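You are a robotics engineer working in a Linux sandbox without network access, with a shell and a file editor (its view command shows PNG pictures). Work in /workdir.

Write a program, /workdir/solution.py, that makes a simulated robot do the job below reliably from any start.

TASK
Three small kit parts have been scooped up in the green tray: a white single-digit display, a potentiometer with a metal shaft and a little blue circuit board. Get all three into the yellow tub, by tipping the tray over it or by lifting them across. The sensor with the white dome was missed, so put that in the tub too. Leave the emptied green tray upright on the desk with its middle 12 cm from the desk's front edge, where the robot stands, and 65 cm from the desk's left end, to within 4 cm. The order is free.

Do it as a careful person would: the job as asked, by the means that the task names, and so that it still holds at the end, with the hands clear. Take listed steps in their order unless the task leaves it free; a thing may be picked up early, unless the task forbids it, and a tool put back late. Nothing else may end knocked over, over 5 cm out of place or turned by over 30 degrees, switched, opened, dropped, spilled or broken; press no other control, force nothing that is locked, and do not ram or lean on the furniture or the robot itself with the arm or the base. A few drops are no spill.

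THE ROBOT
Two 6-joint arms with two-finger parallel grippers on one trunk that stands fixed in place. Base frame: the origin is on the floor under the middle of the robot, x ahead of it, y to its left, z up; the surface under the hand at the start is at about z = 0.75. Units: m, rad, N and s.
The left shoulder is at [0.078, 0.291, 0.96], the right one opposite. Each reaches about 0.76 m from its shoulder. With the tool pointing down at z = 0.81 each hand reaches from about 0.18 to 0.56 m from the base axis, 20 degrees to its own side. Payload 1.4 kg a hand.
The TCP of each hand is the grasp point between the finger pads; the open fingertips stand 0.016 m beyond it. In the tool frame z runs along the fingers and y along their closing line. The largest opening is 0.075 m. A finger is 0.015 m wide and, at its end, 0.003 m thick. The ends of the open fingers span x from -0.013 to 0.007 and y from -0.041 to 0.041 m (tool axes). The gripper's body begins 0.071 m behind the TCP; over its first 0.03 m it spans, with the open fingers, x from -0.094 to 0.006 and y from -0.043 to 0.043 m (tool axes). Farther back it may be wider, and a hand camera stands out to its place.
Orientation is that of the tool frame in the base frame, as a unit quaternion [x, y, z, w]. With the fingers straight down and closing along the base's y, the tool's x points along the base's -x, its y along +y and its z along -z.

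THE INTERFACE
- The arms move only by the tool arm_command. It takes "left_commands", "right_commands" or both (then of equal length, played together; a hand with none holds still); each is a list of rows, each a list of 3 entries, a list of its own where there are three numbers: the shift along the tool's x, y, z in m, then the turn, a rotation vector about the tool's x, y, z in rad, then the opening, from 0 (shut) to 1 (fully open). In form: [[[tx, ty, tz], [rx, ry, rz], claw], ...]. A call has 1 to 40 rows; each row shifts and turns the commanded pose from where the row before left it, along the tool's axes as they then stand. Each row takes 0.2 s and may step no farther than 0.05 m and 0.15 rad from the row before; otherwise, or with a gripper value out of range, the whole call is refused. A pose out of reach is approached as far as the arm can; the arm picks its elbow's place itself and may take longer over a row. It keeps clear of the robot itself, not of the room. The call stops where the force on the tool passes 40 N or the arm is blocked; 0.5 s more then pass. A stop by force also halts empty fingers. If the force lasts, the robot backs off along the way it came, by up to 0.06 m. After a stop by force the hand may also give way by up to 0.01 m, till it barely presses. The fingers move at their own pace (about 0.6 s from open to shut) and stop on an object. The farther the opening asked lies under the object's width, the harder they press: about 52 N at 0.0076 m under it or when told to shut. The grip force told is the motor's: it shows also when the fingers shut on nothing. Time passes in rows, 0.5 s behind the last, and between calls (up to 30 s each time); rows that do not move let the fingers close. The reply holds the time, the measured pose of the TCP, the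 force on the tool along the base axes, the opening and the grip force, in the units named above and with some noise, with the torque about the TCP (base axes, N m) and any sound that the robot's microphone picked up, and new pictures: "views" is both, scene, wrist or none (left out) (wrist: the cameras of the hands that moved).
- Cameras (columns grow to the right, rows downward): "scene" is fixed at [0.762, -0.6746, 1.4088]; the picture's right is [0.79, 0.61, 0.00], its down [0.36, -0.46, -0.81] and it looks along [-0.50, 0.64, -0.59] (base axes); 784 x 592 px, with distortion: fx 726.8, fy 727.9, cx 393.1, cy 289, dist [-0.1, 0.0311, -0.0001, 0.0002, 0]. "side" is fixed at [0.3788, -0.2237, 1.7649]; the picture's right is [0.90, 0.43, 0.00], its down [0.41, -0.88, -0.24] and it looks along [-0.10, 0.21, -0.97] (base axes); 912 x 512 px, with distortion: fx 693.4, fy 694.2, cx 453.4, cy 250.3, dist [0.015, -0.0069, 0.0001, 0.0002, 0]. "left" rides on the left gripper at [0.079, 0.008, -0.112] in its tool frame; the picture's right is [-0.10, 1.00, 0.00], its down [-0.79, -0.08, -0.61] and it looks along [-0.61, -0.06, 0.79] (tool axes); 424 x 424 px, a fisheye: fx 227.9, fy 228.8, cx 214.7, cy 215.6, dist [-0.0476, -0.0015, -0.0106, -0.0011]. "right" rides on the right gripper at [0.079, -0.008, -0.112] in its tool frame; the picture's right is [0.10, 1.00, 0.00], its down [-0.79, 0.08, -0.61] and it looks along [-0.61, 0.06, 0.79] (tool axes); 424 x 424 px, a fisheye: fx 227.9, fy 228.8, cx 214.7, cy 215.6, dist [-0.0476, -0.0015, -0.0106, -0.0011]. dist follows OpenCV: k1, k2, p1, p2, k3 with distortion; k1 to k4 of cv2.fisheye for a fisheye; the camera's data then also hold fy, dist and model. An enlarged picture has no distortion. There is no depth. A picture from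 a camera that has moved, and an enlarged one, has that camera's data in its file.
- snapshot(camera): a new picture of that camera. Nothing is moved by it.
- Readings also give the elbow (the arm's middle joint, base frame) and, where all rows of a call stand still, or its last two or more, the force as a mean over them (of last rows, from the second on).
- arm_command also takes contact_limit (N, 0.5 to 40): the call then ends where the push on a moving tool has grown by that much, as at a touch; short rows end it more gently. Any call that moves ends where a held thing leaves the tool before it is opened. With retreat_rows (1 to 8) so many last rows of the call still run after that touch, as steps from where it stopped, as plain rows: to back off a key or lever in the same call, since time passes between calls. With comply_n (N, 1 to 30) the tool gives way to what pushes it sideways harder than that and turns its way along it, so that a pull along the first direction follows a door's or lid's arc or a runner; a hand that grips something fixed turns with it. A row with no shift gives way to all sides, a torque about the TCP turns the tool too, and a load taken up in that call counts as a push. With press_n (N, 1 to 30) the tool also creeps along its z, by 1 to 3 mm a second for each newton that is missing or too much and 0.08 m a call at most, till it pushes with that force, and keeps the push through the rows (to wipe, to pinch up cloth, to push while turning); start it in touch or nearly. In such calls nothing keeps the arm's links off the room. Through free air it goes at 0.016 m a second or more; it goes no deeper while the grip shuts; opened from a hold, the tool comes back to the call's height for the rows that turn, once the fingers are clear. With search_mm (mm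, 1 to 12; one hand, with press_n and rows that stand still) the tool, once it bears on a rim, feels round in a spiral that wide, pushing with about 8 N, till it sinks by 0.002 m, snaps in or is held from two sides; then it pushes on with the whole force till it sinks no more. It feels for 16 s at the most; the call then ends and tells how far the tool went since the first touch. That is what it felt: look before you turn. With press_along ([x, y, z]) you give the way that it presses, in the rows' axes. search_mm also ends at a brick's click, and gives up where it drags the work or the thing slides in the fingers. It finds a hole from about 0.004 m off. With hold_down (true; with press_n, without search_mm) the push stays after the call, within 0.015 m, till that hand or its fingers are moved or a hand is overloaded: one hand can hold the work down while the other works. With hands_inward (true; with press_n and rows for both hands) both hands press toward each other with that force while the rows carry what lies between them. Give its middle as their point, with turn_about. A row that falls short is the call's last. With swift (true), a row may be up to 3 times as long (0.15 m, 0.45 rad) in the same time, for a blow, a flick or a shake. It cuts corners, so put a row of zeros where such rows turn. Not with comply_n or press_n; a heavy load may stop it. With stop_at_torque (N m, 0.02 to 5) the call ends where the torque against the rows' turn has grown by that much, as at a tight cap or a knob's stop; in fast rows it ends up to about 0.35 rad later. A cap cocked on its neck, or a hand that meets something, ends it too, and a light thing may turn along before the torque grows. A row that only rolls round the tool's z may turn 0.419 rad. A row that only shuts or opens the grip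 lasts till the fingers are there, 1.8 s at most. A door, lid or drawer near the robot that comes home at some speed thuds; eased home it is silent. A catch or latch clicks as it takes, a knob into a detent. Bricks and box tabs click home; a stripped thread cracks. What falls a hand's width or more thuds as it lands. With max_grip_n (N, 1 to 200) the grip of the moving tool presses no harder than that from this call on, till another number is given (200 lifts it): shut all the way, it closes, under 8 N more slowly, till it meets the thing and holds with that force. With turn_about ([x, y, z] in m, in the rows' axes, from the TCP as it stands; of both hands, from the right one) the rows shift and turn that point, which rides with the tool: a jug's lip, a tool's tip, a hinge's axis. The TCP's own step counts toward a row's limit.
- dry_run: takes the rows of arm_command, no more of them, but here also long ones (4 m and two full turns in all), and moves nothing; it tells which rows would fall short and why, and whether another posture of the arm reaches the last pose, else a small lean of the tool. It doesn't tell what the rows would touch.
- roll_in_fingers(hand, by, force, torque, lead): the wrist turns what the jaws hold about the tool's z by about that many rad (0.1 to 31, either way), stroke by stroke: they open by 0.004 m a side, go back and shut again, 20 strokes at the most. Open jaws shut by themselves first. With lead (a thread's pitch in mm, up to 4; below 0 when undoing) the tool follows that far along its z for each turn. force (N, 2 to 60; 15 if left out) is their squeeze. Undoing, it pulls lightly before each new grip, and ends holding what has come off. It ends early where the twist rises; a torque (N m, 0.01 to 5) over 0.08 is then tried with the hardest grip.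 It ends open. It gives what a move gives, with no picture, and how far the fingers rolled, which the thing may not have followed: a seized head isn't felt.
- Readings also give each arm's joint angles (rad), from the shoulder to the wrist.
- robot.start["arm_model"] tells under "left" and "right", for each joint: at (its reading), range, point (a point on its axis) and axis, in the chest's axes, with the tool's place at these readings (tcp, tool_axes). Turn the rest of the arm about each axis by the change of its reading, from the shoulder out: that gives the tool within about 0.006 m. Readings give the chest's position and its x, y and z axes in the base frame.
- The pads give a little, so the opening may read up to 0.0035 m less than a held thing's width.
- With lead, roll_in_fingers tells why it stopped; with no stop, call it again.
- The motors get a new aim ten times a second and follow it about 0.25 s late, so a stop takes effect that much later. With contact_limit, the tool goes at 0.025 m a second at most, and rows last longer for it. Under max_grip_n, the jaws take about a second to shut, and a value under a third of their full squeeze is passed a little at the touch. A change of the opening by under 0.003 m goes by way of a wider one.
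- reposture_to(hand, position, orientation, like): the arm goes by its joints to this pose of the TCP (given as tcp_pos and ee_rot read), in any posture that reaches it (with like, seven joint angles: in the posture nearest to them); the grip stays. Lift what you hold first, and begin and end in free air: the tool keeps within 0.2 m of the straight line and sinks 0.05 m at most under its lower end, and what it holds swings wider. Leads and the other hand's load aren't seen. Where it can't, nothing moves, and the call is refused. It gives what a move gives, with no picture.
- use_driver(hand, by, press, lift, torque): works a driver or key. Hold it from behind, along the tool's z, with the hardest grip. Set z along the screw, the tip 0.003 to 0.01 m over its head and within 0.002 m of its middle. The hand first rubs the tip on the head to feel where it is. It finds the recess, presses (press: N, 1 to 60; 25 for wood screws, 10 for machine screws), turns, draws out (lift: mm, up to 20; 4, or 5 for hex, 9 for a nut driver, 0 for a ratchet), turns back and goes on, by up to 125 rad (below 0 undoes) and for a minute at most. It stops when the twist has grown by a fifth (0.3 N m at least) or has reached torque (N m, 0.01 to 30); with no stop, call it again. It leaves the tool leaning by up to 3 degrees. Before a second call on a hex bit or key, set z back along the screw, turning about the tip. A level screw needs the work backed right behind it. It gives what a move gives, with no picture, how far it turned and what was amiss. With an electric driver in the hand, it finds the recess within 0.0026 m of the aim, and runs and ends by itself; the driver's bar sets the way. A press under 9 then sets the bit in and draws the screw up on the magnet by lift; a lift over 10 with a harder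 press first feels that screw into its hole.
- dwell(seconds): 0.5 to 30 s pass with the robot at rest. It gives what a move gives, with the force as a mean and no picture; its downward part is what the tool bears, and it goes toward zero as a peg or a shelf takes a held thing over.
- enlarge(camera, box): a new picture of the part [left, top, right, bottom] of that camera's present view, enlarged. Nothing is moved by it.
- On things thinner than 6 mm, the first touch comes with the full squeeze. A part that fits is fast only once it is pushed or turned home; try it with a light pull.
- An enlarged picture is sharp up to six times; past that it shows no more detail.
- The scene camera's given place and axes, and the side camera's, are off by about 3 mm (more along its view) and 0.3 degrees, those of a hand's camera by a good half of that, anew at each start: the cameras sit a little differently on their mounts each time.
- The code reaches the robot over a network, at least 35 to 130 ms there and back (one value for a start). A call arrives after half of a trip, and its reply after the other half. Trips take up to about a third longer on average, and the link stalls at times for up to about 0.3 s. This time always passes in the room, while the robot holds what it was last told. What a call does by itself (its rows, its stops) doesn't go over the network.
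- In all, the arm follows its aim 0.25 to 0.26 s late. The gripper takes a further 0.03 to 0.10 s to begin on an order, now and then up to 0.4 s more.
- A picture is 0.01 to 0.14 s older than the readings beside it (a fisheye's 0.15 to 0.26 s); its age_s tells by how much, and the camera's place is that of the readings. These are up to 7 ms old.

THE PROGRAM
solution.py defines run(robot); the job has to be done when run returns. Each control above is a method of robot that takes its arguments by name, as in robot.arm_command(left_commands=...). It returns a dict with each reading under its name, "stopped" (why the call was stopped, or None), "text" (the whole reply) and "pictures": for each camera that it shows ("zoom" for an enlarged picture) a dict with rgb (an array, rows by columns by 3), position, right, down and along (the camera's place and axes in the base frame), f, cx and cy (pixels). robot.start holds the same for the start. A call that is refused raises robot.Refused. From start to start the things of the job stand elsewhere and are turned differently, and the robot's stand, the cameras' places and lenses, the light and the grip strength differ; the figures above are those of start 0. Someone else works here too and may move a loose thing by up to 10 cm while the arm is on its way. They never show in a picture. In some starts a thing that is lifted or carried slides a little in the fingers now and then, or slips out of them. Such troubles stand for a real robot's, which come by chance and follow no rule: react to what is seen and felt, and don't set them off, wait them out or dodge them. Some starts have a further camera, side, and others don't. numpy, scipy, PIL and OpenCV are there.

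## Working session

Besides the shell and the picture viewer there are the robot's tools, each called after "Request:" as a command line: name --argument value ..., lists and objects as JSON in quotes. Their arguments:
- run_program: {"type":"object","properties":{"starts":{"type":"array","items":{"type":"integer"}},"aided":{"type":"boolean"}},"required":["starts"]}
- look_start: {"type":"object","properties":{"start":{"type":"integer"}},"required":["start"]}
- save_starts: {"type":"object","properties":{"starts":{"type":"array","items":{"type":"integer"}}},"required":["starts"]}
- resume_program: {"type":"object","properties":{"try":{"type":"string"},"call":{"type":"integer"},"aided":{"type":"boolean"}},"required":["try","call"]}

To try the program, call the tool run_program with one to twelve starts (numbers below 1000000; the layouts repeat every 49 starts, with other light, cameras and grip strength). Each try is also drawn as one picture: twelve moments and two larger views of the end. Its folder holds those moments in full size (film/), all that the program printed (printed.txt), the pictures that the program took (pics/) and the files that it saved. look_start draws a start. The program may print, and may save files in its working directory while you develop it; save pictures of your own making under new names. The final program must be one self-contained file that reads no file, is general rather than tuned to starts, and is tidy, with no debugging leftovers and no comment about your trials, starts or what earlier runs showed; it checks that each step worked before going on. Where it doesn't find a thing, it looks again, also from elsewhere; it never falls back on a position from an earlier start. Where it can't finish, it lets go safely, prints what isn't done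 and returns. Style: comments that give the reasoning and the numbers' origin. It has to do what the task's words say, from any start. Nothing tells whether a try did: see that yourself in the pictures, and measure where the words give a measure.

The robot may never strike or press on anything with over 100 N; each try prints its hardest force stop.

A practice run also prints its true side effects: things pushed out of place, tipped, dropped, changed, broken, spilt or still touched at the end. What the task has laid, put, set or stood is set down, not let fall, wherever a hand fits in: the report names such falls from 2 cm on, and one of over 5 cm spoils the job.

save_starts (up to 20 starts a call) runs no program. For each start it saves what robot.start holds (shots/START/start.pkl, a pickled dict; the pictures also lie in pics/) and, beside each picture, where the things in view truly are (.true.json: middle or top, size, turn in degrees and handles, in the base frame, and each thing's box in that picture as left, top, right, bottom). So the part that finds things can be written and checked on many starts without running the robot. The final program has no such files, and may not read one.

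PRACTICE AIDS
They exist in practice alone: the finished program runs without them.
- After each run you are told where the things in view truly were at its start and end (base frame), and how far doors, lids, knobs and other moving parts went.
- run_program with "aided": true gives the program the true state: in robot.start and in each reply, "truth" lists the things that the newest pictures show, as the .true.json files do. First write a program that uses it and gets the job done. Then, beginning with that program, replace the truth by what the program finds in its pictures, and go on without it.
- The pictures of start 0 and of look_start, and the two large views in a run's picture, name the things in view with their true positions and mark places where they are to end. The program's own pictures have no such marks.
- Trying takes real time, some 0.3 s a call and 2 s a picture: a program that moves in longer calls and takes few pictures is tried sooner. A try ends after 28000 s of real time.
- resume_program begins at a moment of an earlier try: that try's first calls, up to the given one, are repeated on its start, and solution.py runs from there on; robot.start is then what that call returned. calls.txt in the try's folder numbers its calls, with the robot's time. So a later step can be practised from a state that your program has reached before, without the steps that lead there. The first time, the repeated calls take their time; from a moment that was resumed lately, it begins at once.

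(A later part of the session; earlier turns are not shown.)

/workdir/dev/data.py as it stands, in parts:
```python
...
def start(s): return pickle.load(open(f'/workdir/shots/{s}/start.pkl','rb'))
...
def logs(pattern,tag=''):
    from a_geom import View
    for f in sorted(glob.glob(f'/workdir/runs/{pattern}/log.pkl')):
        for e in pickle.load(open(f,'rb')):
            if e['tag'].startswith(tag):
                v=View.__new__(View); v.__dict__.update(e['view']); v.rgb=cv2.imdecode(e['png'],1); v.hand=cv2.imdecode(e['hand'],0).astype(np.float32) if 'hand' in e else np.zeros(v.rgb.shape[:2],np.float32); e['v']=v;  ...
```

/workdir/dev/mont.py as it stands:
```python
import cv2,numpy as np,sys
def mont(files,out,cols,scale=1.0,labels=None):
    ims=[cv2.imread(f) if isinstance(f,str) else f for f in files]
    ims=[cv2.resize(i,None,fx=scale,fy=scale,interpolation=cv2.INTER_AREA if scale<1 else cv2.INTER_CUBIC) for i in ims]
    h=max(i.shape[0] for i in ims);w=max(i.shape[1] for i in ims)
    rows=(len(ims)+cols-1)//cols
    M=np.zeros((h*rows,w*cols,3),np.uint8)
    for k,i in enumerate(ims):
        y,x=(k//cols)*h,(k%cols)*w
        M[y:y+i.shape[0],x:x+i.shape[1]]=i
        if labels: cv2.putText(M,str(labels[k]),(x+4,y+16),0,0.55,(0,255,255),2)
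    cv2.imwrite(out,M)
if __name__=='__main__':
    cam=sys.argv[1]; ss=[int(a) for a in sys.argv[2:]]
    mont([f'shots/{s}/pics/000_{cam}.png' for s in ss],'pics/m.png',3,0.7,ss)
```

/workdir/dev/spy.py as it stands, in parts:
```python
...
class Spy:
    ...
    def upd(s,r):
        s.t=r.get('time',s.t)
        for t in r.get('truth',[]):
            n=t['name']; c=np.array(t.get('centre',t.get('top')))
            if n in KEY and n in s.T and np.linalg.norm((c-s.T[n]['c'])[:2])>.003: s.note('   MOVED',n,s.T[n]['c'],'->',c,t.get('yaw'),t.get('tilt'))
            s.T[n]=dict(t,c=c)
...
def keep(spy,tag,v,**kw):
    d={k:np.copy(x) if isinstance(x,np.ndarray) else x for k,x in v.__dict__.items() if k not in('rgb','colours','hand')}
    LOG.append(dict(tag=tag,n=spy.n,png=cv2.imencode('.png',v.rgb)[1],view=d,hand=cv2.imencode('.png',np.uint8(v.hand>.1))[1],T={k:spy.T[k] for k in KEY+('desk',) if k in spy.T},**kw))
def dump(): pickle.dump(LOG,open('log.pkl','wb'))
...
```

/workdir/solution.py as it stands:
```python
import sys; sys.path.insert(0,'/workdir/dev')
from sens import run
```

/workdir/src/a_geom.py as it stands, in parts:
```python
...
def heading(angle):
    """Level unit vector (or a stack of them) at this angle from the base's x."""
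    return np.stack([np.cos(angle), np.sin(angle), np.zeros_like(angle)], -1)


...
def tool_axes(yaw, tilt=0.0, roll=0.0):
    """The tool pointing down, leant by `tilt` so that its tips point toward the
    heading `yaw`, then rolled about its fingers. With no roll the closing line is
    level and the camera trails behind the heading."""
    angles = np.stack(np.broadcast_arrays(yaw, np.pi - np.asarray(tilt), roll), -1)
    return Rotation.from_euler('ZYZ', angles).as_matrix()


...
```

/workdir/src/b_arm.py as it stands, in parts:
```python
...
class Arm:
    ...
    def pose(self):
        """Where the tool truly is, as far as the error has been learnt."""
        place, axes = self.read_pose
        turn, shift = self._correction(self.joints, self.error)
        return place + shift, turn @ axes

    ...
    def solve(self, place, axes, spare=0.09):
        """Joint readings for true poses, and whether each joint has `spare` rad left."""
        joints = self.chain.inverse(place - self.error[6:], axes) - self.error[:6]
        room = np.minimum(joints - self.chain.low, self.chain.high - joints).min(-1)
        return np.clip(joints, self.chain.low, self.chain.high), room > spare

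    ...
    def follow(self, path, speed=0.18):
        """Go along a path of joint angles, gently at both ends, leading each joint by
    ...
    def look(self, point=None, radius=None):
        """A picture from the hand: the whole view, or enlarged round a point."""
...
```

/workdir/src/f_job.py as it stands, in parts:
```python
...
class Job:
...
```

Request:
run_program --starts '[8,11,23,1,7]' --aided true

```text
start 8: the program ran to its end; ended at 124 s after 72 calls; force stops 0; side effects: none; picture: runs/014_start8/film.png
truly, at the start (base frame, m): motion sensor middle [0.719, -0.007, 0.764], turned -34.0 degrees; spent cell tub top [0.374, 0.068, 0.752], turned 136.0 degrees; motor driver board middle [0.537, 0.2, 0.76], turned -90.0 degrees; single-digit display middle [0.475, 0.197, 0.759], turned -90.0 degrees; potentiometer middle [0.506, 0.205, 0.762], turned -90.0 degrees; parts tray middle [0.493, 0.21, 0.763], turned 0.0 degrees; desk middle [0.75, -0.1, 0.375], turned -90.0 degrees; spent cell tub middle [0.374, 0.068, 0.775], turned 136.0 degrees; potentiometer shaft middle [0.518, 0.2, 0.762], turned to 0.0 degrees (shut 0.0, open 300.0); fan rig switch middle [0.599, -0.57, 0.779], slid to 0.0 (shut 0.0, open 0.008); fresh alkaline cell middle [0.657, -0.39, 0.761], turned -90.0 degrees; sleeved remote control middle [0.62, -0.244, 0.756], turned -168.0 degrees; jumper wire middle [0.634, 0.071, 0.755], turned 0.0 degrees; jumper wire middle [0.638, 0.074, 0.755], turned 0.0 degrees; fresh alkaline cell middle [0.674, -0.39, 0.761], turned -90.0 degrees; fan rig shaft middle [0.638, -0.624, 0.821], turned to 0.0 degrees (shut 0.0, open 360.0)
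truly, at the end (base frame, m): motion sensor middle [0.727, -0.007, 0.764], turned -4.0 degrees; spent cell tub top [0.374, 0.068, 0.752], turned 136.0 degrees; motor driver board middle [0.537, 0.2, 0.76], turned -90.0 degrees; single-digit display middle [0.475, 0.197, 0.759], turned -90.0 degrees; potentiometer middle [0.506, 0.205, 0.762], turned -90.0 degrees; parts tray middle [0.493, 0.21, 0.763], turned 0.0 degrees; desk middle [0.75, -0.1, 0.375], turned -90.0 degrees; fan rig switch middle [0.599, -0.57, 0.779], slid to 0.0 (shut 0.0, open 0.008)
truly, parts that move: potentiometer shaft turns from 0 (shut) to 300 (open) degrees: 0 at the start, 0 to 0 on the way, 0 at the end; fan rig switch slides from 0 (shut) to 8 (open) mm: 0 at the start, 0 to 0 on the way, 0 at the end; fan rig shaft turns from 0 (shut) to 360 (open) degrees: 0 at the start, 0 to 0 on the way, 0 at the end; speed knob turns from 0 (shut) to 270 (open) degrees: 0 at the start, 0 to 0 on the way, 0 at the end; kit box lid turns from 0 (shut) to 186 (open) degrees: 186 at the start, 186 to 186 on the way, 186 at the end; contact spring slides from 0 (shut) to 8 (open) mm: -0 at the start, -0 to -0 on the way, -0 at the end
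TROUBLE the sensor is not where it was
  approach right True  26.2 y  16 t 55 r -20 o 36.3 err [-0.3  0.7 -2.2]
  before: core in tool [-194.8   -1.7  268.3] planned [-0.1 -2.5  8.4] 0.23
TROUBLE the fingers caught nothing

start 11: the program ran to its end; ended at 100 s after 62 calls; force stops 0; side effects: none; picture: runs/014_start11/film.png
truly, at the start (base frame, m): motion sensor middle [0.719, -0.007, 0.764], turned -34.0 degrees; spent cell tub top [0.439, 0.088, 0.752], turned -102.0 degrees; motor driver board middle [0.537, 0.2, 0.76], turned -90.0 degrees; single-digit display middle [0.475, 0.197, 0.759], turned -90.0 degrees; potentiometer middle [0.506, 0.205, 0.762], turned -90.0 degrees; parts tray middle [0.493, 0.21, 0.763], turned 0.0 degrees; desk middle [0.75, -0.1, 0.375], turned -90.0 degrees; spent cell tub middle [0.439, 0.088, 0.775], turned -102.0 degrees; remote right key middle [0.615, -0.27, 0.759], slid to -0.0 (shut 0.0, open 0.0); remote three key middle [0.611, -0.252, 0.759], slid to -0.0 (shut 0.0, open 0.0); remote six key middle [0.609, -0.242, 0.759], slid to -0.0 (shut 0.0, open 0.0); remote nine key middle [0.606, -0.232, 0.759], slid to -0.0 (shut 0.0, open 0.0); remote up key middle [0.629, -0.278, 0.759], slid to -0.0 (shut 0.0, open 0.0); remote hash key middle [0.604, -0.223, 0.759], slid to -0.0 (shut 0.0, open 0.0); remote ok key middle [0.626, -0.268, 0.759], slid to -0.0 (shut 0.0, open 0.0); remote down key middle [0.624, -0.259, 0.759], slid to -0.0 (shut 0.0, open 0.0)
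truly, at the end (base frame, m): motion sensor middle [0.72, -0.008, 0.764], turned -34.0 degrees; spent cell tub top [0.439, 0.088, 0.752], turned -102.0 degrees; motor driver board middle [0.537, 0.2, 0.76], turned -90.0 degrees; single-digit display middle [0.475, 0.197, 0.759], turned -90.0 degrees; potentiometer middle [0.506, 0.205, 0.762], turned -90.0 degrees; parts tray middle [0.493, 0.21, 0.763], turned 0.0 degrees; desk middle [0.75, -0.1, 0.375], turned -90.0 degrees
truly, parts that move: remote right key slides from 0 (shut) to 0 (open) mm: -0 at the start, -0 to -0 on the way, -0 at the end; remote three key slides from 0 (shut) to 0 (open) mm: -0 at the start, -0 to -0 on the way, -0 at the end; remote six key slides from 0 (shut) to 0 (open) mm: -0 at the start, -0 to -0 on the way, -0 at the end; remote nine key slides from 0 (shut) to 0 (open) mm: -0 at the start, -0 to -0 on the way, -0 at the end; remote up key slides from 0 (shut) to 0 (open) mm: -0 at the start, -0 to -0 on the way, -0 at the end; remote hash key slides from 0 (shut) to 0 (open) mm: -0 at the start, -0 to -0 on the way, -0 at the end; remote ok key slides from 0 (shut) to 0 (open) mm: -0 at the start, -0 to -0 on the way, -0 at the end; remote down key slides from 0 (shut) to 0 (open) mm: -0 at the start, -0 to -0 on the way, -0 at the end
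  approach right False  22.7 y  15 t 55 r -25 o 33.7 err [-4.1 -2.5 -5.2]
TROUBLE the fingers met something on their way in
TROUBLE the sensor is not where it was

start 23: the program ran to its end; ended at 100 s after 77 calls; force stops 0; side effects: none; picture: runs/014_start23/film.png
truly, at the start (base frame, m): motion sensor middle [0.719, -0.007, 0.764], turned -34.0 degrees; spent cell tub top [0.344, 0.012, 0.752], turned -16.0 degrees; motor driver board middle [0.537, 0.2, 0.76], turned -90.0 degrees; single-digit display middle [0.475, 0.197, 0.759], turned -90.0 degrees; potentiometer middle [0.506, 0.205, 0.762], turned -90.0 degrees; parts tray middle [0.493, 0.21, 0.763], turned 0.0 degrees; desk middle [0.75, -0.1, 0.375], turned -90.0 degrees; potentiometer shaft middle [0.518, 0.2, 0.762], turned to 0.0 degrees (shut 0.0, open 300.0); spent cell tub middle [0.344, 0.012, 0.775], turned -16.0 degrees; fan rig switch middle [0.599, -0.57, 0.779], slid to 0.0 (shut 0.0, open 0.008); remote right key middle [0.615, -0.27, 0.759], slid to -0.0 (shut 0.0, open 0.0); remote six key middle [0.609, -0.242, 0.759], slid to -0.0 (shut 0.0, open 0.0); jumper wire middle [0.634, 0.071, 0.755], turned 0.0 degrees; remote nine key middle [0.606, -0.232, 0.759], slid to -0.0 (shut 0.0, open 0.0); jumper wire middle [0.638, 0.074, 0.755], turned 0.0 degrees; remote ok key middle [0.626, -0.268, 0.759], slid to -0.0 (shut 0.0, open 0.0)
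truly, at the end (base frame, m): motion sensor middle [0.364, -0.664, 0.761], turned 163.0 degrees; spent cell tub top [0.344, 0.012, 0.752], turned -16.0 degrees; motor driver board middle [0.537, 0.2, 0.76], turned -90.0 degrees; single-digit display middle [0.475, 0.197, 0.759], turned -90.0 degrees; potentiometer middle [0.506, 0.205, 0.762], turned -90.0 degrees; parts tray middle [0.493, 0.21, 0.763], turned 0.0 degrees; desk middle [0.75, -0.1, 0.375], turned -90.0 degrees; fan rig switch middle [0.599, -0.57, 0.779], slid to 0.0 (shut 0.0, open 0.008)
truly, parts that move: potentiometer shaft turns from 0 (shut) to 300 (open) degrees: 0 at the start, 0 to 0 on the way, 0 at the end; fan rig switch slides from 0 (shut) to 8 (open) mm: 0 at the start, 0 to 0 on the way, 0 at the end; remote right key slides from 0 (shut) to 0 (open) mm: -0 at the start, -0 to -0 on the way, -0 at the end; remote six key slides from 0 (shut) to 0 (open) mm: -0 at the start, -0 to -0 on the way, -0 at the end; remote nine key slides from 0 (shut) to 0 (open) mm: -0 at the start, -0 to -0 on the way, -0 at the end; remote ok key slides from 0 (shut) to 0 (open) mm: -0 at the start, -0 to -0 on the way, -0 at the end; remote hash key slides from 0 (shut) to 0 (open) mm: -0 at the start, -0 to -0 on the way, -0 at the end; remote down key slides from 0 (shut) to 0 (open) mm: -0 at the start, -0 to -0 on the way, -0 at the end
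  approach right True  20.2 y  15 t 54 r -20 o 38.5 err [-0.2  1.2 -2.9]
  before: core in tool [-54.9   5.6  76.3] planned [ 0.  -2.4  9.5] 0.27
HELD w 0.0227 [ 0.719 -0.01   0.787] 3
TROUBLE the right arm was stopped: stopped in row 22 (right hand): the held thing left the tool; the commanded pose is now the measured one
TROUBLE the sensor was not found

start 1: the program ran to its end; ended at 119 s after 74 calls; force stops 0; side effects: motion sensor on the floor; picture: runs/014_start1/film.png
truly, at the start (base frame, m): motion sensor middle [0.719, -0.057, 0.764], turned -34.0 degrees; spent cell tub top [0.295, 0.046, 0.752], turned -96.0 degrees; motor driver board middle [0.537, 0.15, 0.76], turned -90.0 degrees; single-digit display middle [0.475, 0.147, 0.759], turned -90.0 degrees; potentiometer middle [0.506, 0.155, 0.762], turned -90.0 degrees; parts tray middle [0.492, 0.16, 0.763], turned 0.0 degrees; desk middle [0.75, -0.15, 0.375], turned -90.0 degrees; spent cell tub middle [0.295, 0.046, 0.775], turned -96.0 degrees; remote right key middle [0.615, -0.32, 0.759], slid to -0.0 (shut 0.0, open 0.0); remote three key middle [0.611, -0.302, 0.759], slid to -0.0 (shut 0.0, open 0.0); remote six key middle [0.609, -0.292, 0.759], slid to -0.0 (shut 0.0, open 0.0); remote nine key middle [0.606, -0.282, 0.759], slid to -0.0 (shut 0.0, open 0.0); remote hash key middle [0.604, -0.272, 0.759], slid to -0.0 (shut 0.0, open 0.0); remote up key middle [0.629, -0.328, 0.759], slid to -0.0 (shut 0.0, open 0.0); remote ok key middle [0.626, -0.318, 0.759], slid to -0.0 (shut 0.0, open 0.0); remote down key middle [0.624, -0.309, 0.759], slid to -0.0 (shut 0.0, open 0.0)
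truly, at the end (base frame, m): spent cell tub top [0.295, 0.046, 0.752], turned -96.0 degrees; motor driver board middle [0.537, 0.15, 0.76], turned -90.0 degrees; single-digit display middle [0.475, 0.147, 0.759], turned -90.0 degrees; potentiometer middle [0.506, 0.155, 0.762], turned -90.0 degrees; parts tray middle [0.492, 0.16, 0.763], turned 0.0 degrees; desk middle [0.75, -0.15, 0.375], turned -90.0 degrees
truly, parts that move: remote right key slides from 0 (shut) to 0 (open) mm: -0 at the start, -0 to -0 on the way, -0 at the end; remote three key slides from 0 (shut) to 0 (open) mm: -0 at the start, -0 to -0 on the way, -0 at the end; remote six key slides from 0 (shut) to 0 (open) mm: -0 at the start, -0 to -0 on the way, -0 at the end; remote nine key slides from 0 (shut) to 0 (open) mm: -0 at the start, -0 to -0 on the way, -0 at the end; remote hash key slides from 0 (shut) to 0 (open) mm: -0 at the start, -0 to -0 on the way, -0 at the end; remote up key slides from 0 (shut) to 0 (open) mm: -0 at the start, -0 to -0 on the way, -0 at the end; remote ok key slides from 0 (shut) to 0 (open) mm: -0 at the start, -0 to -0 on the way, -0 at the end; remote down key slides from 0 (shut) to 0 (open) mm: -0 at the start, -0 to -0 on the way, -0 at the end
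TROUBLE the sensor is not where it was
  approach right True  11.5 y  15 t 53 r -15 o 33.7 err [ 0.6 -0.4  3.3]
  before: core in tool [-94.2   4.4 139.8] planned [ 4.3  0.9 10.8] 0.23
HELD w 0.0244 [ 0.726 -0.056  0.801] 0
TROUBLE the right arm was stopped: stopped in row 22 (right hand): the held thing left the tool; the commanded pose is now the measured one

start 7: the program ran to its end; ended at 90 s after 53 calls; force stops 1, the hardest at 40 N; side effects: none; picture: runs/014_start7/film.png
truly, at the start (base frame, m): motion sensor middle [0.719, -0.107, 0.764], turned -34.0 degrees; spent cell tub top [0.389, -0.068, 0.752], turned 174.0 degrees; motor driver board middle [0.537, 0.1, 0.76], turned -90.0 degrees; single-digit display middle [0.475, 0.097, 0.759], turned -90.0 degrees; potentiometer middle [0.506, 0.105, 0.762], turned -90.0 degrees; parts tray middle [0.492, 0.11, 0.763], turned 0.0 degrees; desk middle [0.75, -0.2, 0.375], turned -90.0 degrees; spent cell tub middle [0.389, -0.068, 0.775], turned 174.0 degrees; potentiometer shaft middle [0.518, 0.1, 0.762], turned to 0.0 degrees (shut 0.0, open 300.0); remote three key middle [0.611, -0.352, 0.759], slid to -0.0 (shut 0.0, open 0.0); remote six key middle [0.609, -0.342, 0.759], slid to -0.0 (shut 0.0, open 0.0); remote right key middle [0.615, -0.37, 0.759], slid to -0.0 (shut 0.0, open 0.0); remote nine key middle [0.606, -0.332, 0.759], slid to -0.0 (shut 0.0, open 0.0); remote hash key middle [0.604, -0.322, 0.759], slid to -0.0 (shut 0.0, open 0.0); remote down key middle [0.624, -0.359, 0.759], slid to -0.0 (shut 0.0, open 0.0); remote two key middle [0.621, -0.349, 0.759], slid to -0.0 (shut 0.0, open 0.0)
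truly, at the end (base frame, m): motion sensor middle [0.719, -0.107, 0.764], turned -34.0 degrees; spent cell tub top [0.389, -0.068, 0.752], turned 174.0 degrees; motor driver board middle [0.537, 0.1, 0.76], turned -90.0 degrees; single-digit display middle [0.475, 0.097, 0.759], turned -90.0 degrees; potentiometer middle [0.506, 0.105, 0.762], turned -90.0 degrees; parts tray middle [0.492, 0.11, 0.763], turned 0.0 degrees; desk middle [0.75, -0.2, 0.375], turned -90.0 degrees
truly, parts that move: potentiometer shaft turns from 0 (shut) to 300 (open) degrees: 0 at the start, 0 to 0 on the way, 0 at the end; remote three key slides from 0 (shut) to 0 (open) mm: -0 at the start, -0 to -0 on the way, -0 at the end; remote six key slides from 0 (shut) to 0 (open) mm: -0 at the start, -0 to -0 on the way, -0 at the end; remote right key slides from 0 (shut) to 0 (open) mm: -0 at the start, -0 to -0 on the way, -0 at the end; remote nine key slides from 0 (shut) to 0 (open) mm: -0 at the start, -0 to -0 on the way, -0 at the end; remote hash key slides from 0 (shut) to 0 (open) mm: -0 at the start, -0 to -0 on the way, -0 at the end; remote down key slides from 0 (shut) to 0 (open) mm: -0 at the start, -0 to -0 on the way, -0 at the end; remote two key slides from 0 (shut) to 0 (open) mm: -0 at the start, -0 to -0 on the way, -0 at the end
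TROUBLE the right arm was stopped: stopped in row 5 (right hand): the force on the tool passed its limit at 40 N (the readings are from after the stop); the commanded pose is now the measured one
TROUBLE the sensor is not where it was
```

```bash
cd /workdir/runs; for s in 8 11 23 1 7; do echo "--- $s"; grep -v -e 'inspect' -e survey 014_start$s/notes.txt | cut -c1-220; done; cd ../dev; cat t30.py
```

```text
--- 8
  6.5 #6 == move_sensor
  6.5 #11   fit_sensor [ 0.713  -0.011   0.7623] 0.64
 22.3 #13   eye right True [ 1.4  0.5 -4.3]
 41.4 #26   fit_sensor [ 0.7133 -0.0087  0.7623] 0.73
 41.4 #26 sight 2.6 0.73 [ 0.7135 -0.0099  0.7623] 146.0
 47.1 #29   fit_sensor [ 0.7135 -0.0099  0.7623] 0.52
 47.1 #29 sight 14.0 0.52 [ 0.7099 -0.0152  0.7647] 136.0
 51.3 #32   fit_sensor [ 0.7099 -0.0152  0.7647] 0.29
 51.3 #32 TROUBLE the sensor is not where it was
 51.3 #32 == recover
 53.8 #33   fingers 0.0472 0.0472
 60.9 #39 == move_sensor
 60.9 #44   fit_sensor [ 0.713  -0.011   0.7623] 0.65
 81.6 #47   fit_sensor [ 0.7137 -0.009   0.7623] 0.77
 81.6 #47 sight 6.1 0.77 [ 0.7114 -0.0048  0.763 ] 144.0
 87.8 #50   fit_sensor [ 0.7114 -0.0048  0.763 ] 0.47
 87.8 #50 sight 10.5 0.47 [ 0.7132 -0.0102  0.7615] 132.0
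 92.7 #53   fit_sensor [ 0.7132 -0.0102  0.7615] 0.53
 92.7 #53 sight 12.1 0.53 [ 0.7119 -0.0044  0.7608] 149.0
 98.1 #56   fit_sensor [ 0.7119 -0.0044  0.7608] 0.54
 98.1 #56 sight 14.9 0.54 [ 0.7109 -0.0135  0.764 ] 135.0
105.8 #62 approach right True  26.2 y  16 t 55 r -20 o 36.3 err [-0.3  0.7 -2.2]
111.2 #65    MOVED motion sensor [ 0.719 -0.007  0.764] -> [ 0.726 -0.006  0.764] -5.0 0
111.2 #65   fingers 0.0 0.0
111.2 #65 TROUBLE the fingers caught nothing
111.2 #65 == recover
113.1 #66   fingers 0.02 0.02
--- 11
  6.5 #6 == move_sensor
  6.5 #11   fit_sensor [ 0.728  -0.008   0.7623] 0.88
 17.5 #13   eye right True [-0.4  0.1  2.1]
 36.5 #26   fit_sensor [ 0.7265 -0.0078  0.7623] 0.82
 36.5 #26 sight 8.2 0.82 [ 0.7256 -0.0114  0.7632] 145.0
 42.0 #29   fit_sensor [ 0.7256 -0.0114  0.7632] 0.51
 42.0 #29 sight 10.7 0.51 [ 0.7241 -0.0156  0.7644] 136.0
 46.8 #32   fit_sensor [ 0.7241 -0.0156  0.7644] 0.56
 46.8 #32 sight 13.3 0.56 [ 0.7254 -0.008   0.7614] 145.0
 51.7 #35   fit_sensor [ 0.7254 -0.008   0.7614] 0.54
 51.7 #35 sight 6.1 0.54 [ 0.7285 -0.0088  0.7602] 140.0
 60.6 #42 approach right False  22.7 y  15 t 55 r -25 o 33.7 err [-4.1 -2.5 -5.2]
 60.6 #42 TROUBLE the fingers met something on their way in
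 60.6 #42 == recover
 62.4 #43   fingers 0.0418 0.0419
 69.9 #49 == move_sensor
 81.4 #52   fit_sensor [ 0.7285 -0.0088  0.7602] 0.76
 81.4 #52 sight 6.5 0.76 [ 0.7239 -0.0085  0.7627] 143.0
 87.2 #55   fit_sensor [ 0.7239 -0.0085  0.7627] 0.2
 87.2 #55 TROUBLE the sensor is not where it was
 87.2 #55 == recover
 90.3 #56   fingers 0.051 0.0508
--- 23
  6.6 #6 == move_sensor
  6.6 #11   fit_sensor [ 0.824  -0.776   0.7623] 0.26
  6.6 #12   fit_sensor [ 0.746  -0.131   0.7623] 0.31
  6.6 #13   fit_sensor [ 0.722  -0.008   0.7623] 0.62
 21.9 #15   eye right True [-2.5 -1.  -1.6]
 40.6 #28   fit_sensor [ 0.7237 -0.0063  0.7623] 0.85
 40.6 #28 sight 12.6 0.85 [ 0.7263 -0.0097  0.7603] 150.0
 46.2 #31   fit_sensor [ 0.7263 -0.0097  0.7603] 0.48
 46.2 #31 sight 17.5 0.48 [ 0.7337 -0.0135  0.7639] 137.0
 51.0 #34   fit_sensor [ 0.7337 -0.0135  0.7639] 0.51
 51.0 #34 sight 5.1 0.51 [ 0.7335 -0.0102  0.7614] 138.0
 55.0 #37   fit_sensor [ 0.7335 -0.0102  0.7614] 0.49
 55.0 #37 sight 3.8 0.49 [ 0.7315 -0.0121  0.7632] 137.0
 62.7 #44 approach right True  20.2 y  15 t 54 r -20 o 38.5 err [-0.2  1.2 -2.9]
 67.0 #47   fingers 0.0 0.0228
 72.2 #51    MOVED motion sensor [ 0.719 -0.01   0.787] -> [ 0.713 -0.014  0.824] -39.0 3
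 77.1 #52    MOVED motion sensor [ 0.713 -0.014  0.824] -> [ 0.363 -0.664  0.761] 163.0 133
 77.1 #52    TEXT stopped in row 22 (right hand): the held thing left the tool; the commanded pose is now the measured one ['heard: thud', 'stopped in row 22 (right hand): the held thing left the tool; the commanded pose
 77.1 #52 TROUBLE the right arm was stopped: stopped in row 22 (right hand): the held thing left the tool; the commanded pose is now the measured one
 77.1 #52 == recover
 79.6 #57 == move_sensor
 79.6 #62   fit_sensor [ 0.824  -0.776   0.7623] 0.28
 79.6 #63   fit_sensor [ 0.746  -0.131   0.7623] 0.31
 79.6 #64   fit_sensor [ 0.872  -0.164   0.7623] 0.23
 79.6 #65   fit_sensor [ 0.743  -0.407   0.7623] 0.33
 79.6 #66   fit_sensor [ 0.872  -0.209   0.7623] 0.23
 79.6 #67   fit_sensor [ 0.674  -0.407   0.7623] 0.29
 79.6 #68   fit_sensor [0.473  0.196  0.7623] 0.32
 79.6 #69   fit_sensor [ 0.734  -0.14    0.7623] 0.27
 79.6 #70   fit_sensor [ 0.77   -0.101   0.7623] 0.24
 79.6 #71   fit_sensor [ 0.743  -0.071   0.7623] 0.28
 79.6 #72   fit_sensor [0.746  0.343  0.7623] 0.13
 79.6 #73   fit_sensor [0.653  0.355  0.7623] 0.13
 79.6 #73 TROUBLE the sensor was not found
 79.6 #73 == recover
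--- 1
  6.6 #6 == move_sensor
  6.6 #11   fit_sensor [ 0.728  -0.053   0.7623] 0.81
 20.6 #13   eye right True [-0.5  1.7  1.6]
 40.3 #26   fit_sensor [ 0.7281 -0.054   0.7623] 0.85
 40.3 #26 sight 3.6 0.85 [ 0.7283 -0.0551  0.7633] 143.0
 46.4 #29   fit_sensor [ 0.7283 -0.0551  0.7633] 0.44
 46.4 #29 sight 6.4 0.44 [ 0.7273 -0.0575  0.7631] 150.0
 50.7 #32   fit_sensor [ 0.7273 -0.0575  0.7631] 0.27
 50.7 #32 TROUBLE the sensor is not where it was
 50.7 #32 == recover
 53.3 #33   fingers 0.043 0.0429
 60.4 #39 == move_sensor
 60.4 #44   fit_sensor [ 0.728  -0.053   0.7623] 0.82
 79.3 #47   fit_sensor [ 0.7281 -0.0541  0.7623] 0.84
 79.3 #47 sight 5.6 0.84 [ 0.7288 -0.0502  0.7617] 145.0
 85.5 #50   fit_sensor [ 0.7288 -0.0502  0.7617] 0.54
 85.5 #50 sight 12.2 0.54 [ 0.7367 -0.0512  0.7592] 138.0
 90.3 #53   fit_sensor [ 0.7367 -0.0512  0.7592] 0.53
 90.3 #53 sight 12.8 0.53 [ 0.7281 -0.0557  0.7644] 135.0
 95.0 #56   fit_sensor [ 0.7281 -0.0557  0.7644] 0.62
 95.0 #56 sight 4.9 0.62 [ 0.7282 -0.0537  0.7629] 143.0
101.7 #61 approach right True  11.5 y  15 t 53 r -15 o 33.7 err [ 0.6 -0.4  3.3]
105.5 #64   fingers 0.0 0.0244
108.2 #66    MOVED motion sensor [ 0.721 -0.058  0.789] -> [ 0.726 -0.056  0.801] -40.0 0
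110.0 #68    MOVED motion sensor [ 0.726 -0.056  0.801] -> [ 0.705 -0.063  0.808] -40.0 5
115.0 #69    MOVED motion sensor [ 0.705 -0.063  0.808] -> [-0.035 -0.44   0.032] 113.0 137
115.0 #69    TEXT stopped in row 22 (right hand): the held thing left the tool; the commanded pose is now the measured one ['heard: thud, thud', 'stopped in row 22 (right hand): the held thing left the tool; the commande
115.0 #69 TROUBLE the right arm was stopped: stopped in row 22 (right hand): the held thing left the tool; the commanded pose is now the measured one
115.0 #69 == recover
117.2 #70    MOVED motion sensor [-0.035 -0.44   0.032] -> [-0.625 -0.345  0.011] -149.0 150
--- 7
  7.1 #6 == move_sensor
  7.1 #11   fit_sensor [ 0.719  -0.107   0.7623] 0.84
 20.9 #13   eye right True [ 1.  -0.2  1.1]
 39.6 #26   fit_sensor [ 0.7209 -0.1072  0.7623] 0.84
 39.6 #26 sight 19.2 0.84 [ 0.7149 -0.1041  0.7683] 138.0
 44.4 #29   fit_sensor [ 0.7149 -0.1041  0.7683] 0.51
 44.4 #29 sight 11.9 0.51 [ 0.7189 -0.1065  0.7653] 130.0
 47.3 #30    TEXT stopped in row 5 (right hand): the force on the tool passed its limit at 40 N (the readings are from after the stop); the commanded pose is now the measured one ['stops so far: 1, the hardest at 40 N', 
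 47.3 #30 TROUBLE the right arm was stopped: stopped in row 5 (right hand): the force on the tool passed its limit at 40 N (the readings are from after the stop); the commanded pose is now the measured one
 47.3 #30 == recover
 48.9 #31    TEXT None ['stops so far: 1, the hardest at 40 N']
 48.9 #31   fingers 0.047 0.0468
 50.7 #32    TEXT None ['stops so far: 1, the hardest at 40 N']
 56.0 #33    TEXT None ['stops so far: 1, the hardest at 40 N']
 56.0 #37 == move_sensor
 65.9 #38    TEXT None ['stops so far: 1, the hardest at 40 N']
 67.0 #40   fit_sensor [ 0.7189 -0.1065  0.7653] 0.86
 67.0 #40 sight 18.1 0.86 [ 0.7181 -0.1016  0.7733] 138.0
 71.0 #41    TEXT None ['stops so far: 1, the hardest at 40 N']
 72.1 #43   fit_sensor [ 0.7181 -0.1016  0.7733] 0.42
 72.1 #43 sight 33.2 0.42 [ 0.7434 -0.0923  0.7725] 131.0
 77.1 #44    TEXT None ['stops so far: 1, the hardest at 40 N']
 78.2 #46   fit_sensor [ 0.7434 -0.0923  0.7725] 0.22
 78.2 #46 TROUBLE the sensor is not where it was
 78.2 #46 == recover
 80.9 #47    TEXT None ['stops so far: 1, the hardest at 40 N']
 80.9 #47   fingers 0.0521 0.0519
 82.8 #48    TEXT None ['stops so far: 1, the hardest at 40 N']
 88.0 #49    TEXT None ['stops so far: 1, the hardest at 40 N']
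from t24 import *
ims=[];lab=[]
for e in logs(sys.argv[1],'sensor'):
    v=e['v']; S=fit_sensor(v,e['near'],e['r']); t=e['T'].get('motion sensor')
    print(e['n'],((S.middle-np.r_[t['c'][:2],.7623])*1000).round(1),np.degrees(wrap(S.yaw-np.radians(t['yaw']),np.pi)).round(1),round(S.likeness,2),'elev',np.degrees(np.arcsin(unit(v.position-S.middle)[2])).round(), 'range',np.linalg.norm(v.position-S.middle).round(3))
    ims.append(crop(draw(v,S),v,e['near'],.035,280)); lab.append('%d %.2f'%(e['n'],S.likeness))
mont(ims[:15],'../pics/m.png',5,1,lab)
```

```bash
cd /workdir/dev; cat > sh.py <<'E'
# python sh.py pattern cols size tag1 tag2 ... : montage of logged pictures
from data import *
pat,cols,size=sys.argv[1],int(sys.argv[2]),int(sys.argv[3]); ims=[];lab=[]
for p in pat.split(','):
  for e in logs(p):
    if any(e['tag']==t or (t.endswith('*') and e['tag'].startswith(t[:-1])) for t in sys.argv[4:]):
        i=e['v'].rgb[...,::-1]; k=size/max(i.shape[:2]); i=cv2.resize(i,None,fx=k,fy=k,interpolation=cv2.INTER_AREA)
        if not e['tag'].startswith(('parked','zoom s')) and e['v'].position[2]<1.35: i=i[::-1,::-1]
        ims.append(np.ascontiguousarray(i)); lab.append(e['run'][9:]+' #%d '%e['n']+e['tag'])
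mont(ims,'/tmp/a.png',cols,1.0,lab)
E
python sh.py '014*' 6 260 sensor before held held2
```

```text
(no output)
```

View /tmp/a.png

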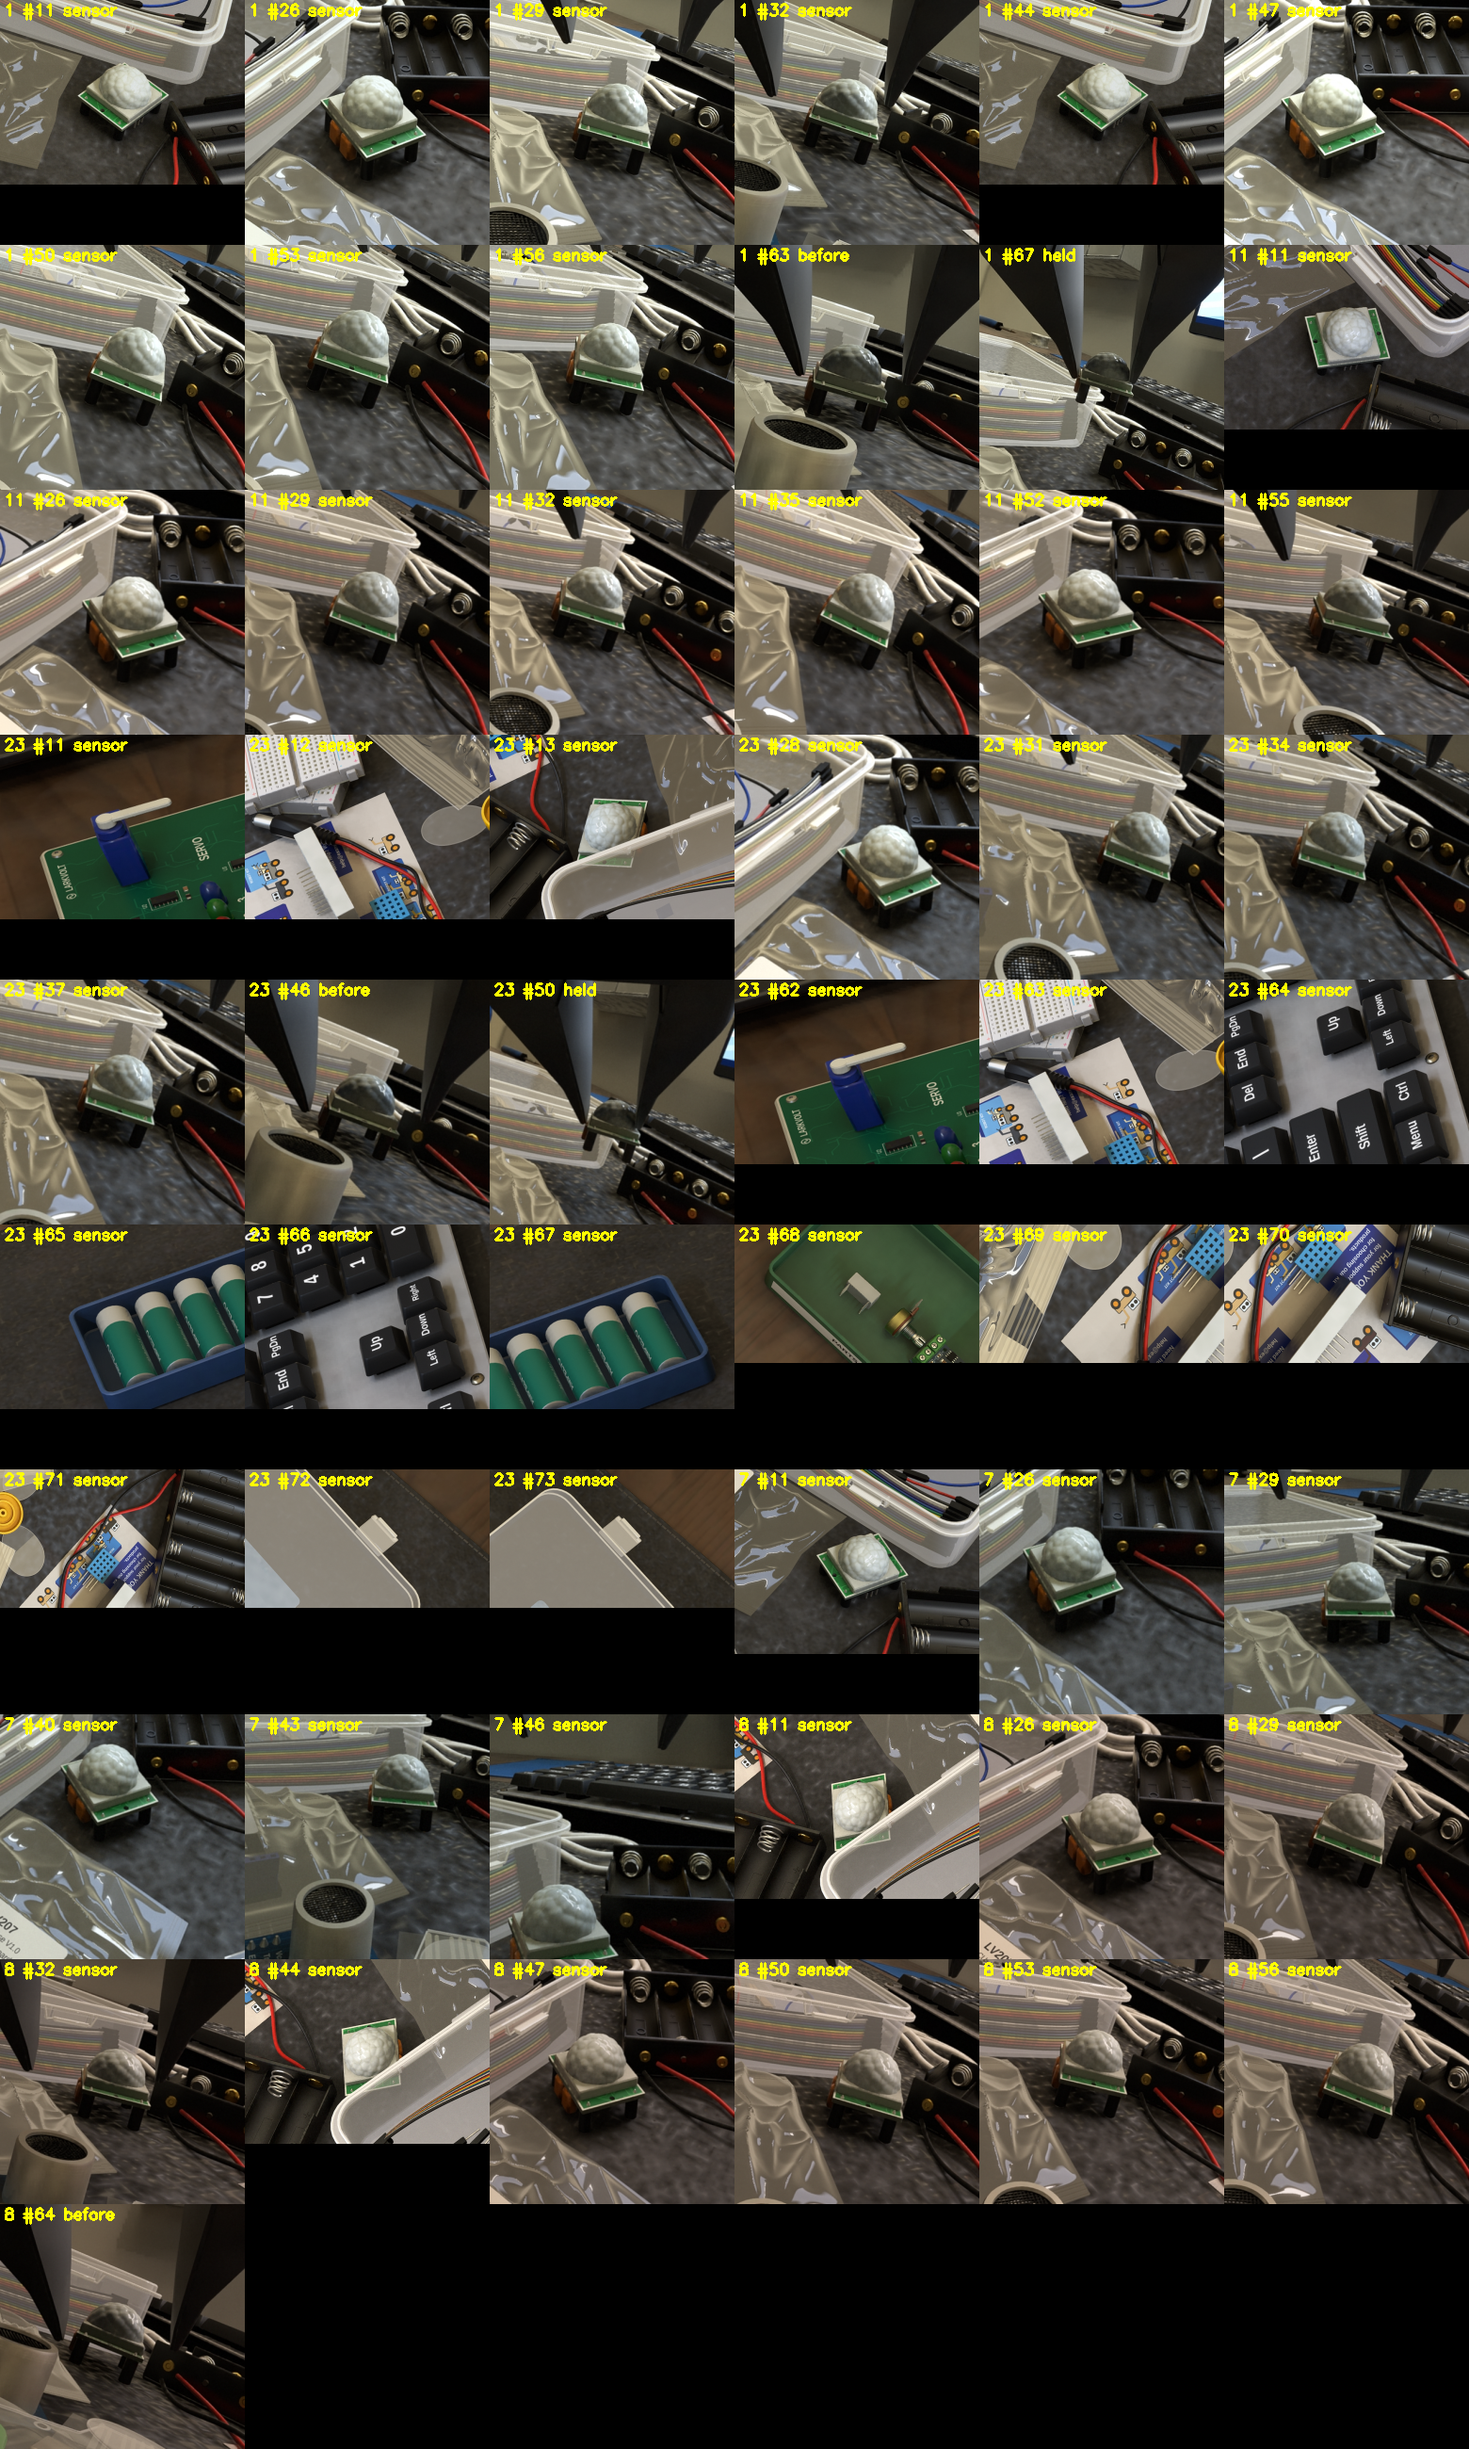

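```bash
cd /workdir/runs; ls 014_start23; sed -n 44,54p 014_start23/calls.txt | cut -c1-300; echo; sed -n 26,33p 014_start7/calls.txt | cut -c1-300; grep -A1 'TEXT stopped' 014_start7/notes.txt 014_start23/notes.txt 014_start1/notes.txt| cut -c1-700
```

```text
calls.txt
film
film.png
log.pkl
notes.txt
pics
printed.txt
solution.py
44 62.7 s arm_command
45 63.8 s dwell
46 63.8 s enlarge
47 67.0 s arm_command
48 69.1 s arm_command
49 70.2 s dwell
50 70.2 s enlarge
51 72.2 s arm_command
52 77.1 s arm_command
53 79.6 s arm_command
54 79.7 s snapshot

26 39.7 s enlarge
27 43.3 s arm_command
28 44.4 s dwell
29 44.5 s enlarge
30 47.3 s arm_command
31 48.9 s arm_command
32 50.7 s arm_command
33 56.0 s arm_command
014_start7/notes.txt: 47.3 #30    TEXT stopped in row 5 (right hand): the force on the tool passed its limit at 40 N (the readings are from after the stop); the commanded pose is now the measured one ['stops so far: 1, the hardest at 40 N', 'stopped in row 5 (right hand): the force on the tool passed its limit at 40 N (the readings are from after the stop); the commanded pose is now the measured one']
014_start7/notes.txt- 47.3 #30 TROUBLE the right arm was stopped: stopped in row 5 (right hand): the force on the tool passed its limit at 40 N (the readings are from after the stop); the commanded pose is now the measured one
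--
014_start23/notes.txt: 77.1 #52    TEXT stopped in row 22 (right hand): the held thing left the tool; the commanded pose is now the measured one ['heard: thud', 'stopped in row 22 (right hand): the held thing left the tool; the commanded pose is now the measured one']
014_start23/notes.txt- 77.1 #52 TROUBLE the right arm was stopped: stopped in row 22 (right hand): the held thing left the tool; the commanded pose is now the measured one
--
014_start1/notes.txt:115.0 #69    TEXT stopped in row 22 (right hand): the held thing left the tool; the commanded pose is now the measured one ['heard: thud, thud', 'stopped in row 22 (right hand): the held thing left the tool; the commanded pose is now the measured one']
014_start1/notes.txt-115.0 #69 TROUBLE the right arm was stopped: stopped in row 22 (right hand): the held thing left the tool; the commanded pose is now the measured one
```

```bash
cd /workdir/dev; python - <<'E'
from data import *
ims=[];lab=[]
for p in ('014_start23','014_start1'):
  for e in logs(p):
    if e['tag'] in('before','held'): ims.append(np.ascontiguousarray(cv2.resize(e['v'].rgb[::-1,::-1,::-1],(600,600)).astype(float).__pow__(.7).__mul__(255**.3).clip(0,255).astype(np.uint8))); lab.append(p+e['tag'])
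mont(ims,'/tmp/a.png',2,1,lab)
E
```

```text
(no output)
```

View /tmp/a.png

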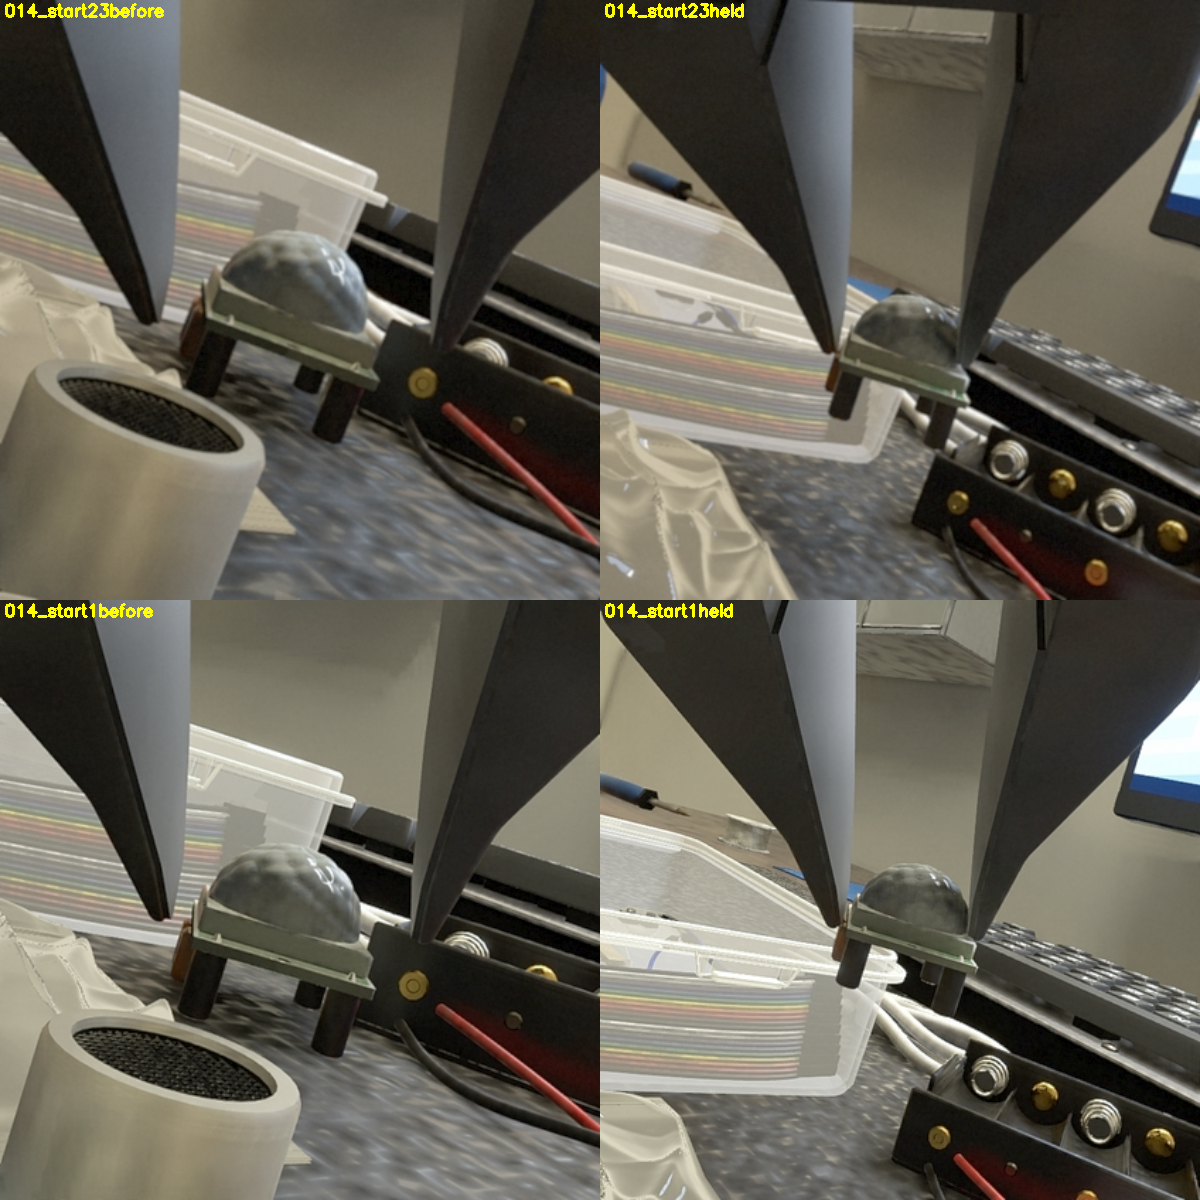

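```bash
cd /workdir/dev; cat > res.py <<'E'
from watch import *
from data import start
def resume(robot,s):
    st=dict(start(s)); st.update({k:v for k,v in robot.start.items() if k not in('pictures',)}); 
    class R:
        Refused=robot.Refused
        def __getattr__(s,n): return getattr(robot,n)
    r=R(); r.start=start(s); S=Spy(r); J=Job(S); 
    for a in J.arms: a.reading=st; a.aim=a.joints; a.opening=a.width
    S.upd(robot.start); return S,J
def run(robot):
    S,J=resume(robot,23); a=J.arms[1]; a.opening=0; T=S.T
    def show(tag):
        v=a.look(a.pose[0]+.01*a.pose[1][:,2],.035); keep(S,'held',v); p,ax=a.read_pose
        print(tag,round(S.t,1),a.width,a.reading['right_gripper_force'],((T['motion sensor']['c']-p)@ax*1000).round(1),T['motion sensor'].get('tilt'))
    try:
        show('0')
        b=-np.radians(50); place=a.chain.base*[1,1,0]+.25*heading(b)+.96*UP
        path=a.way(a.joints,a.solve(place,tool_axes(b,np.radians(20)))[0])
        for k,p in enumerate(np.array_split(path,5)): a.follow(np.vstack([a.joints,p]),.18); show(k)
    except Trouble as e: print(e)
    dump()
E
cd ..; echo "import sys; sys.path.insert(0,'/workdir/dev')
from res import run" > solution.py
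```

```text
(no output)
```

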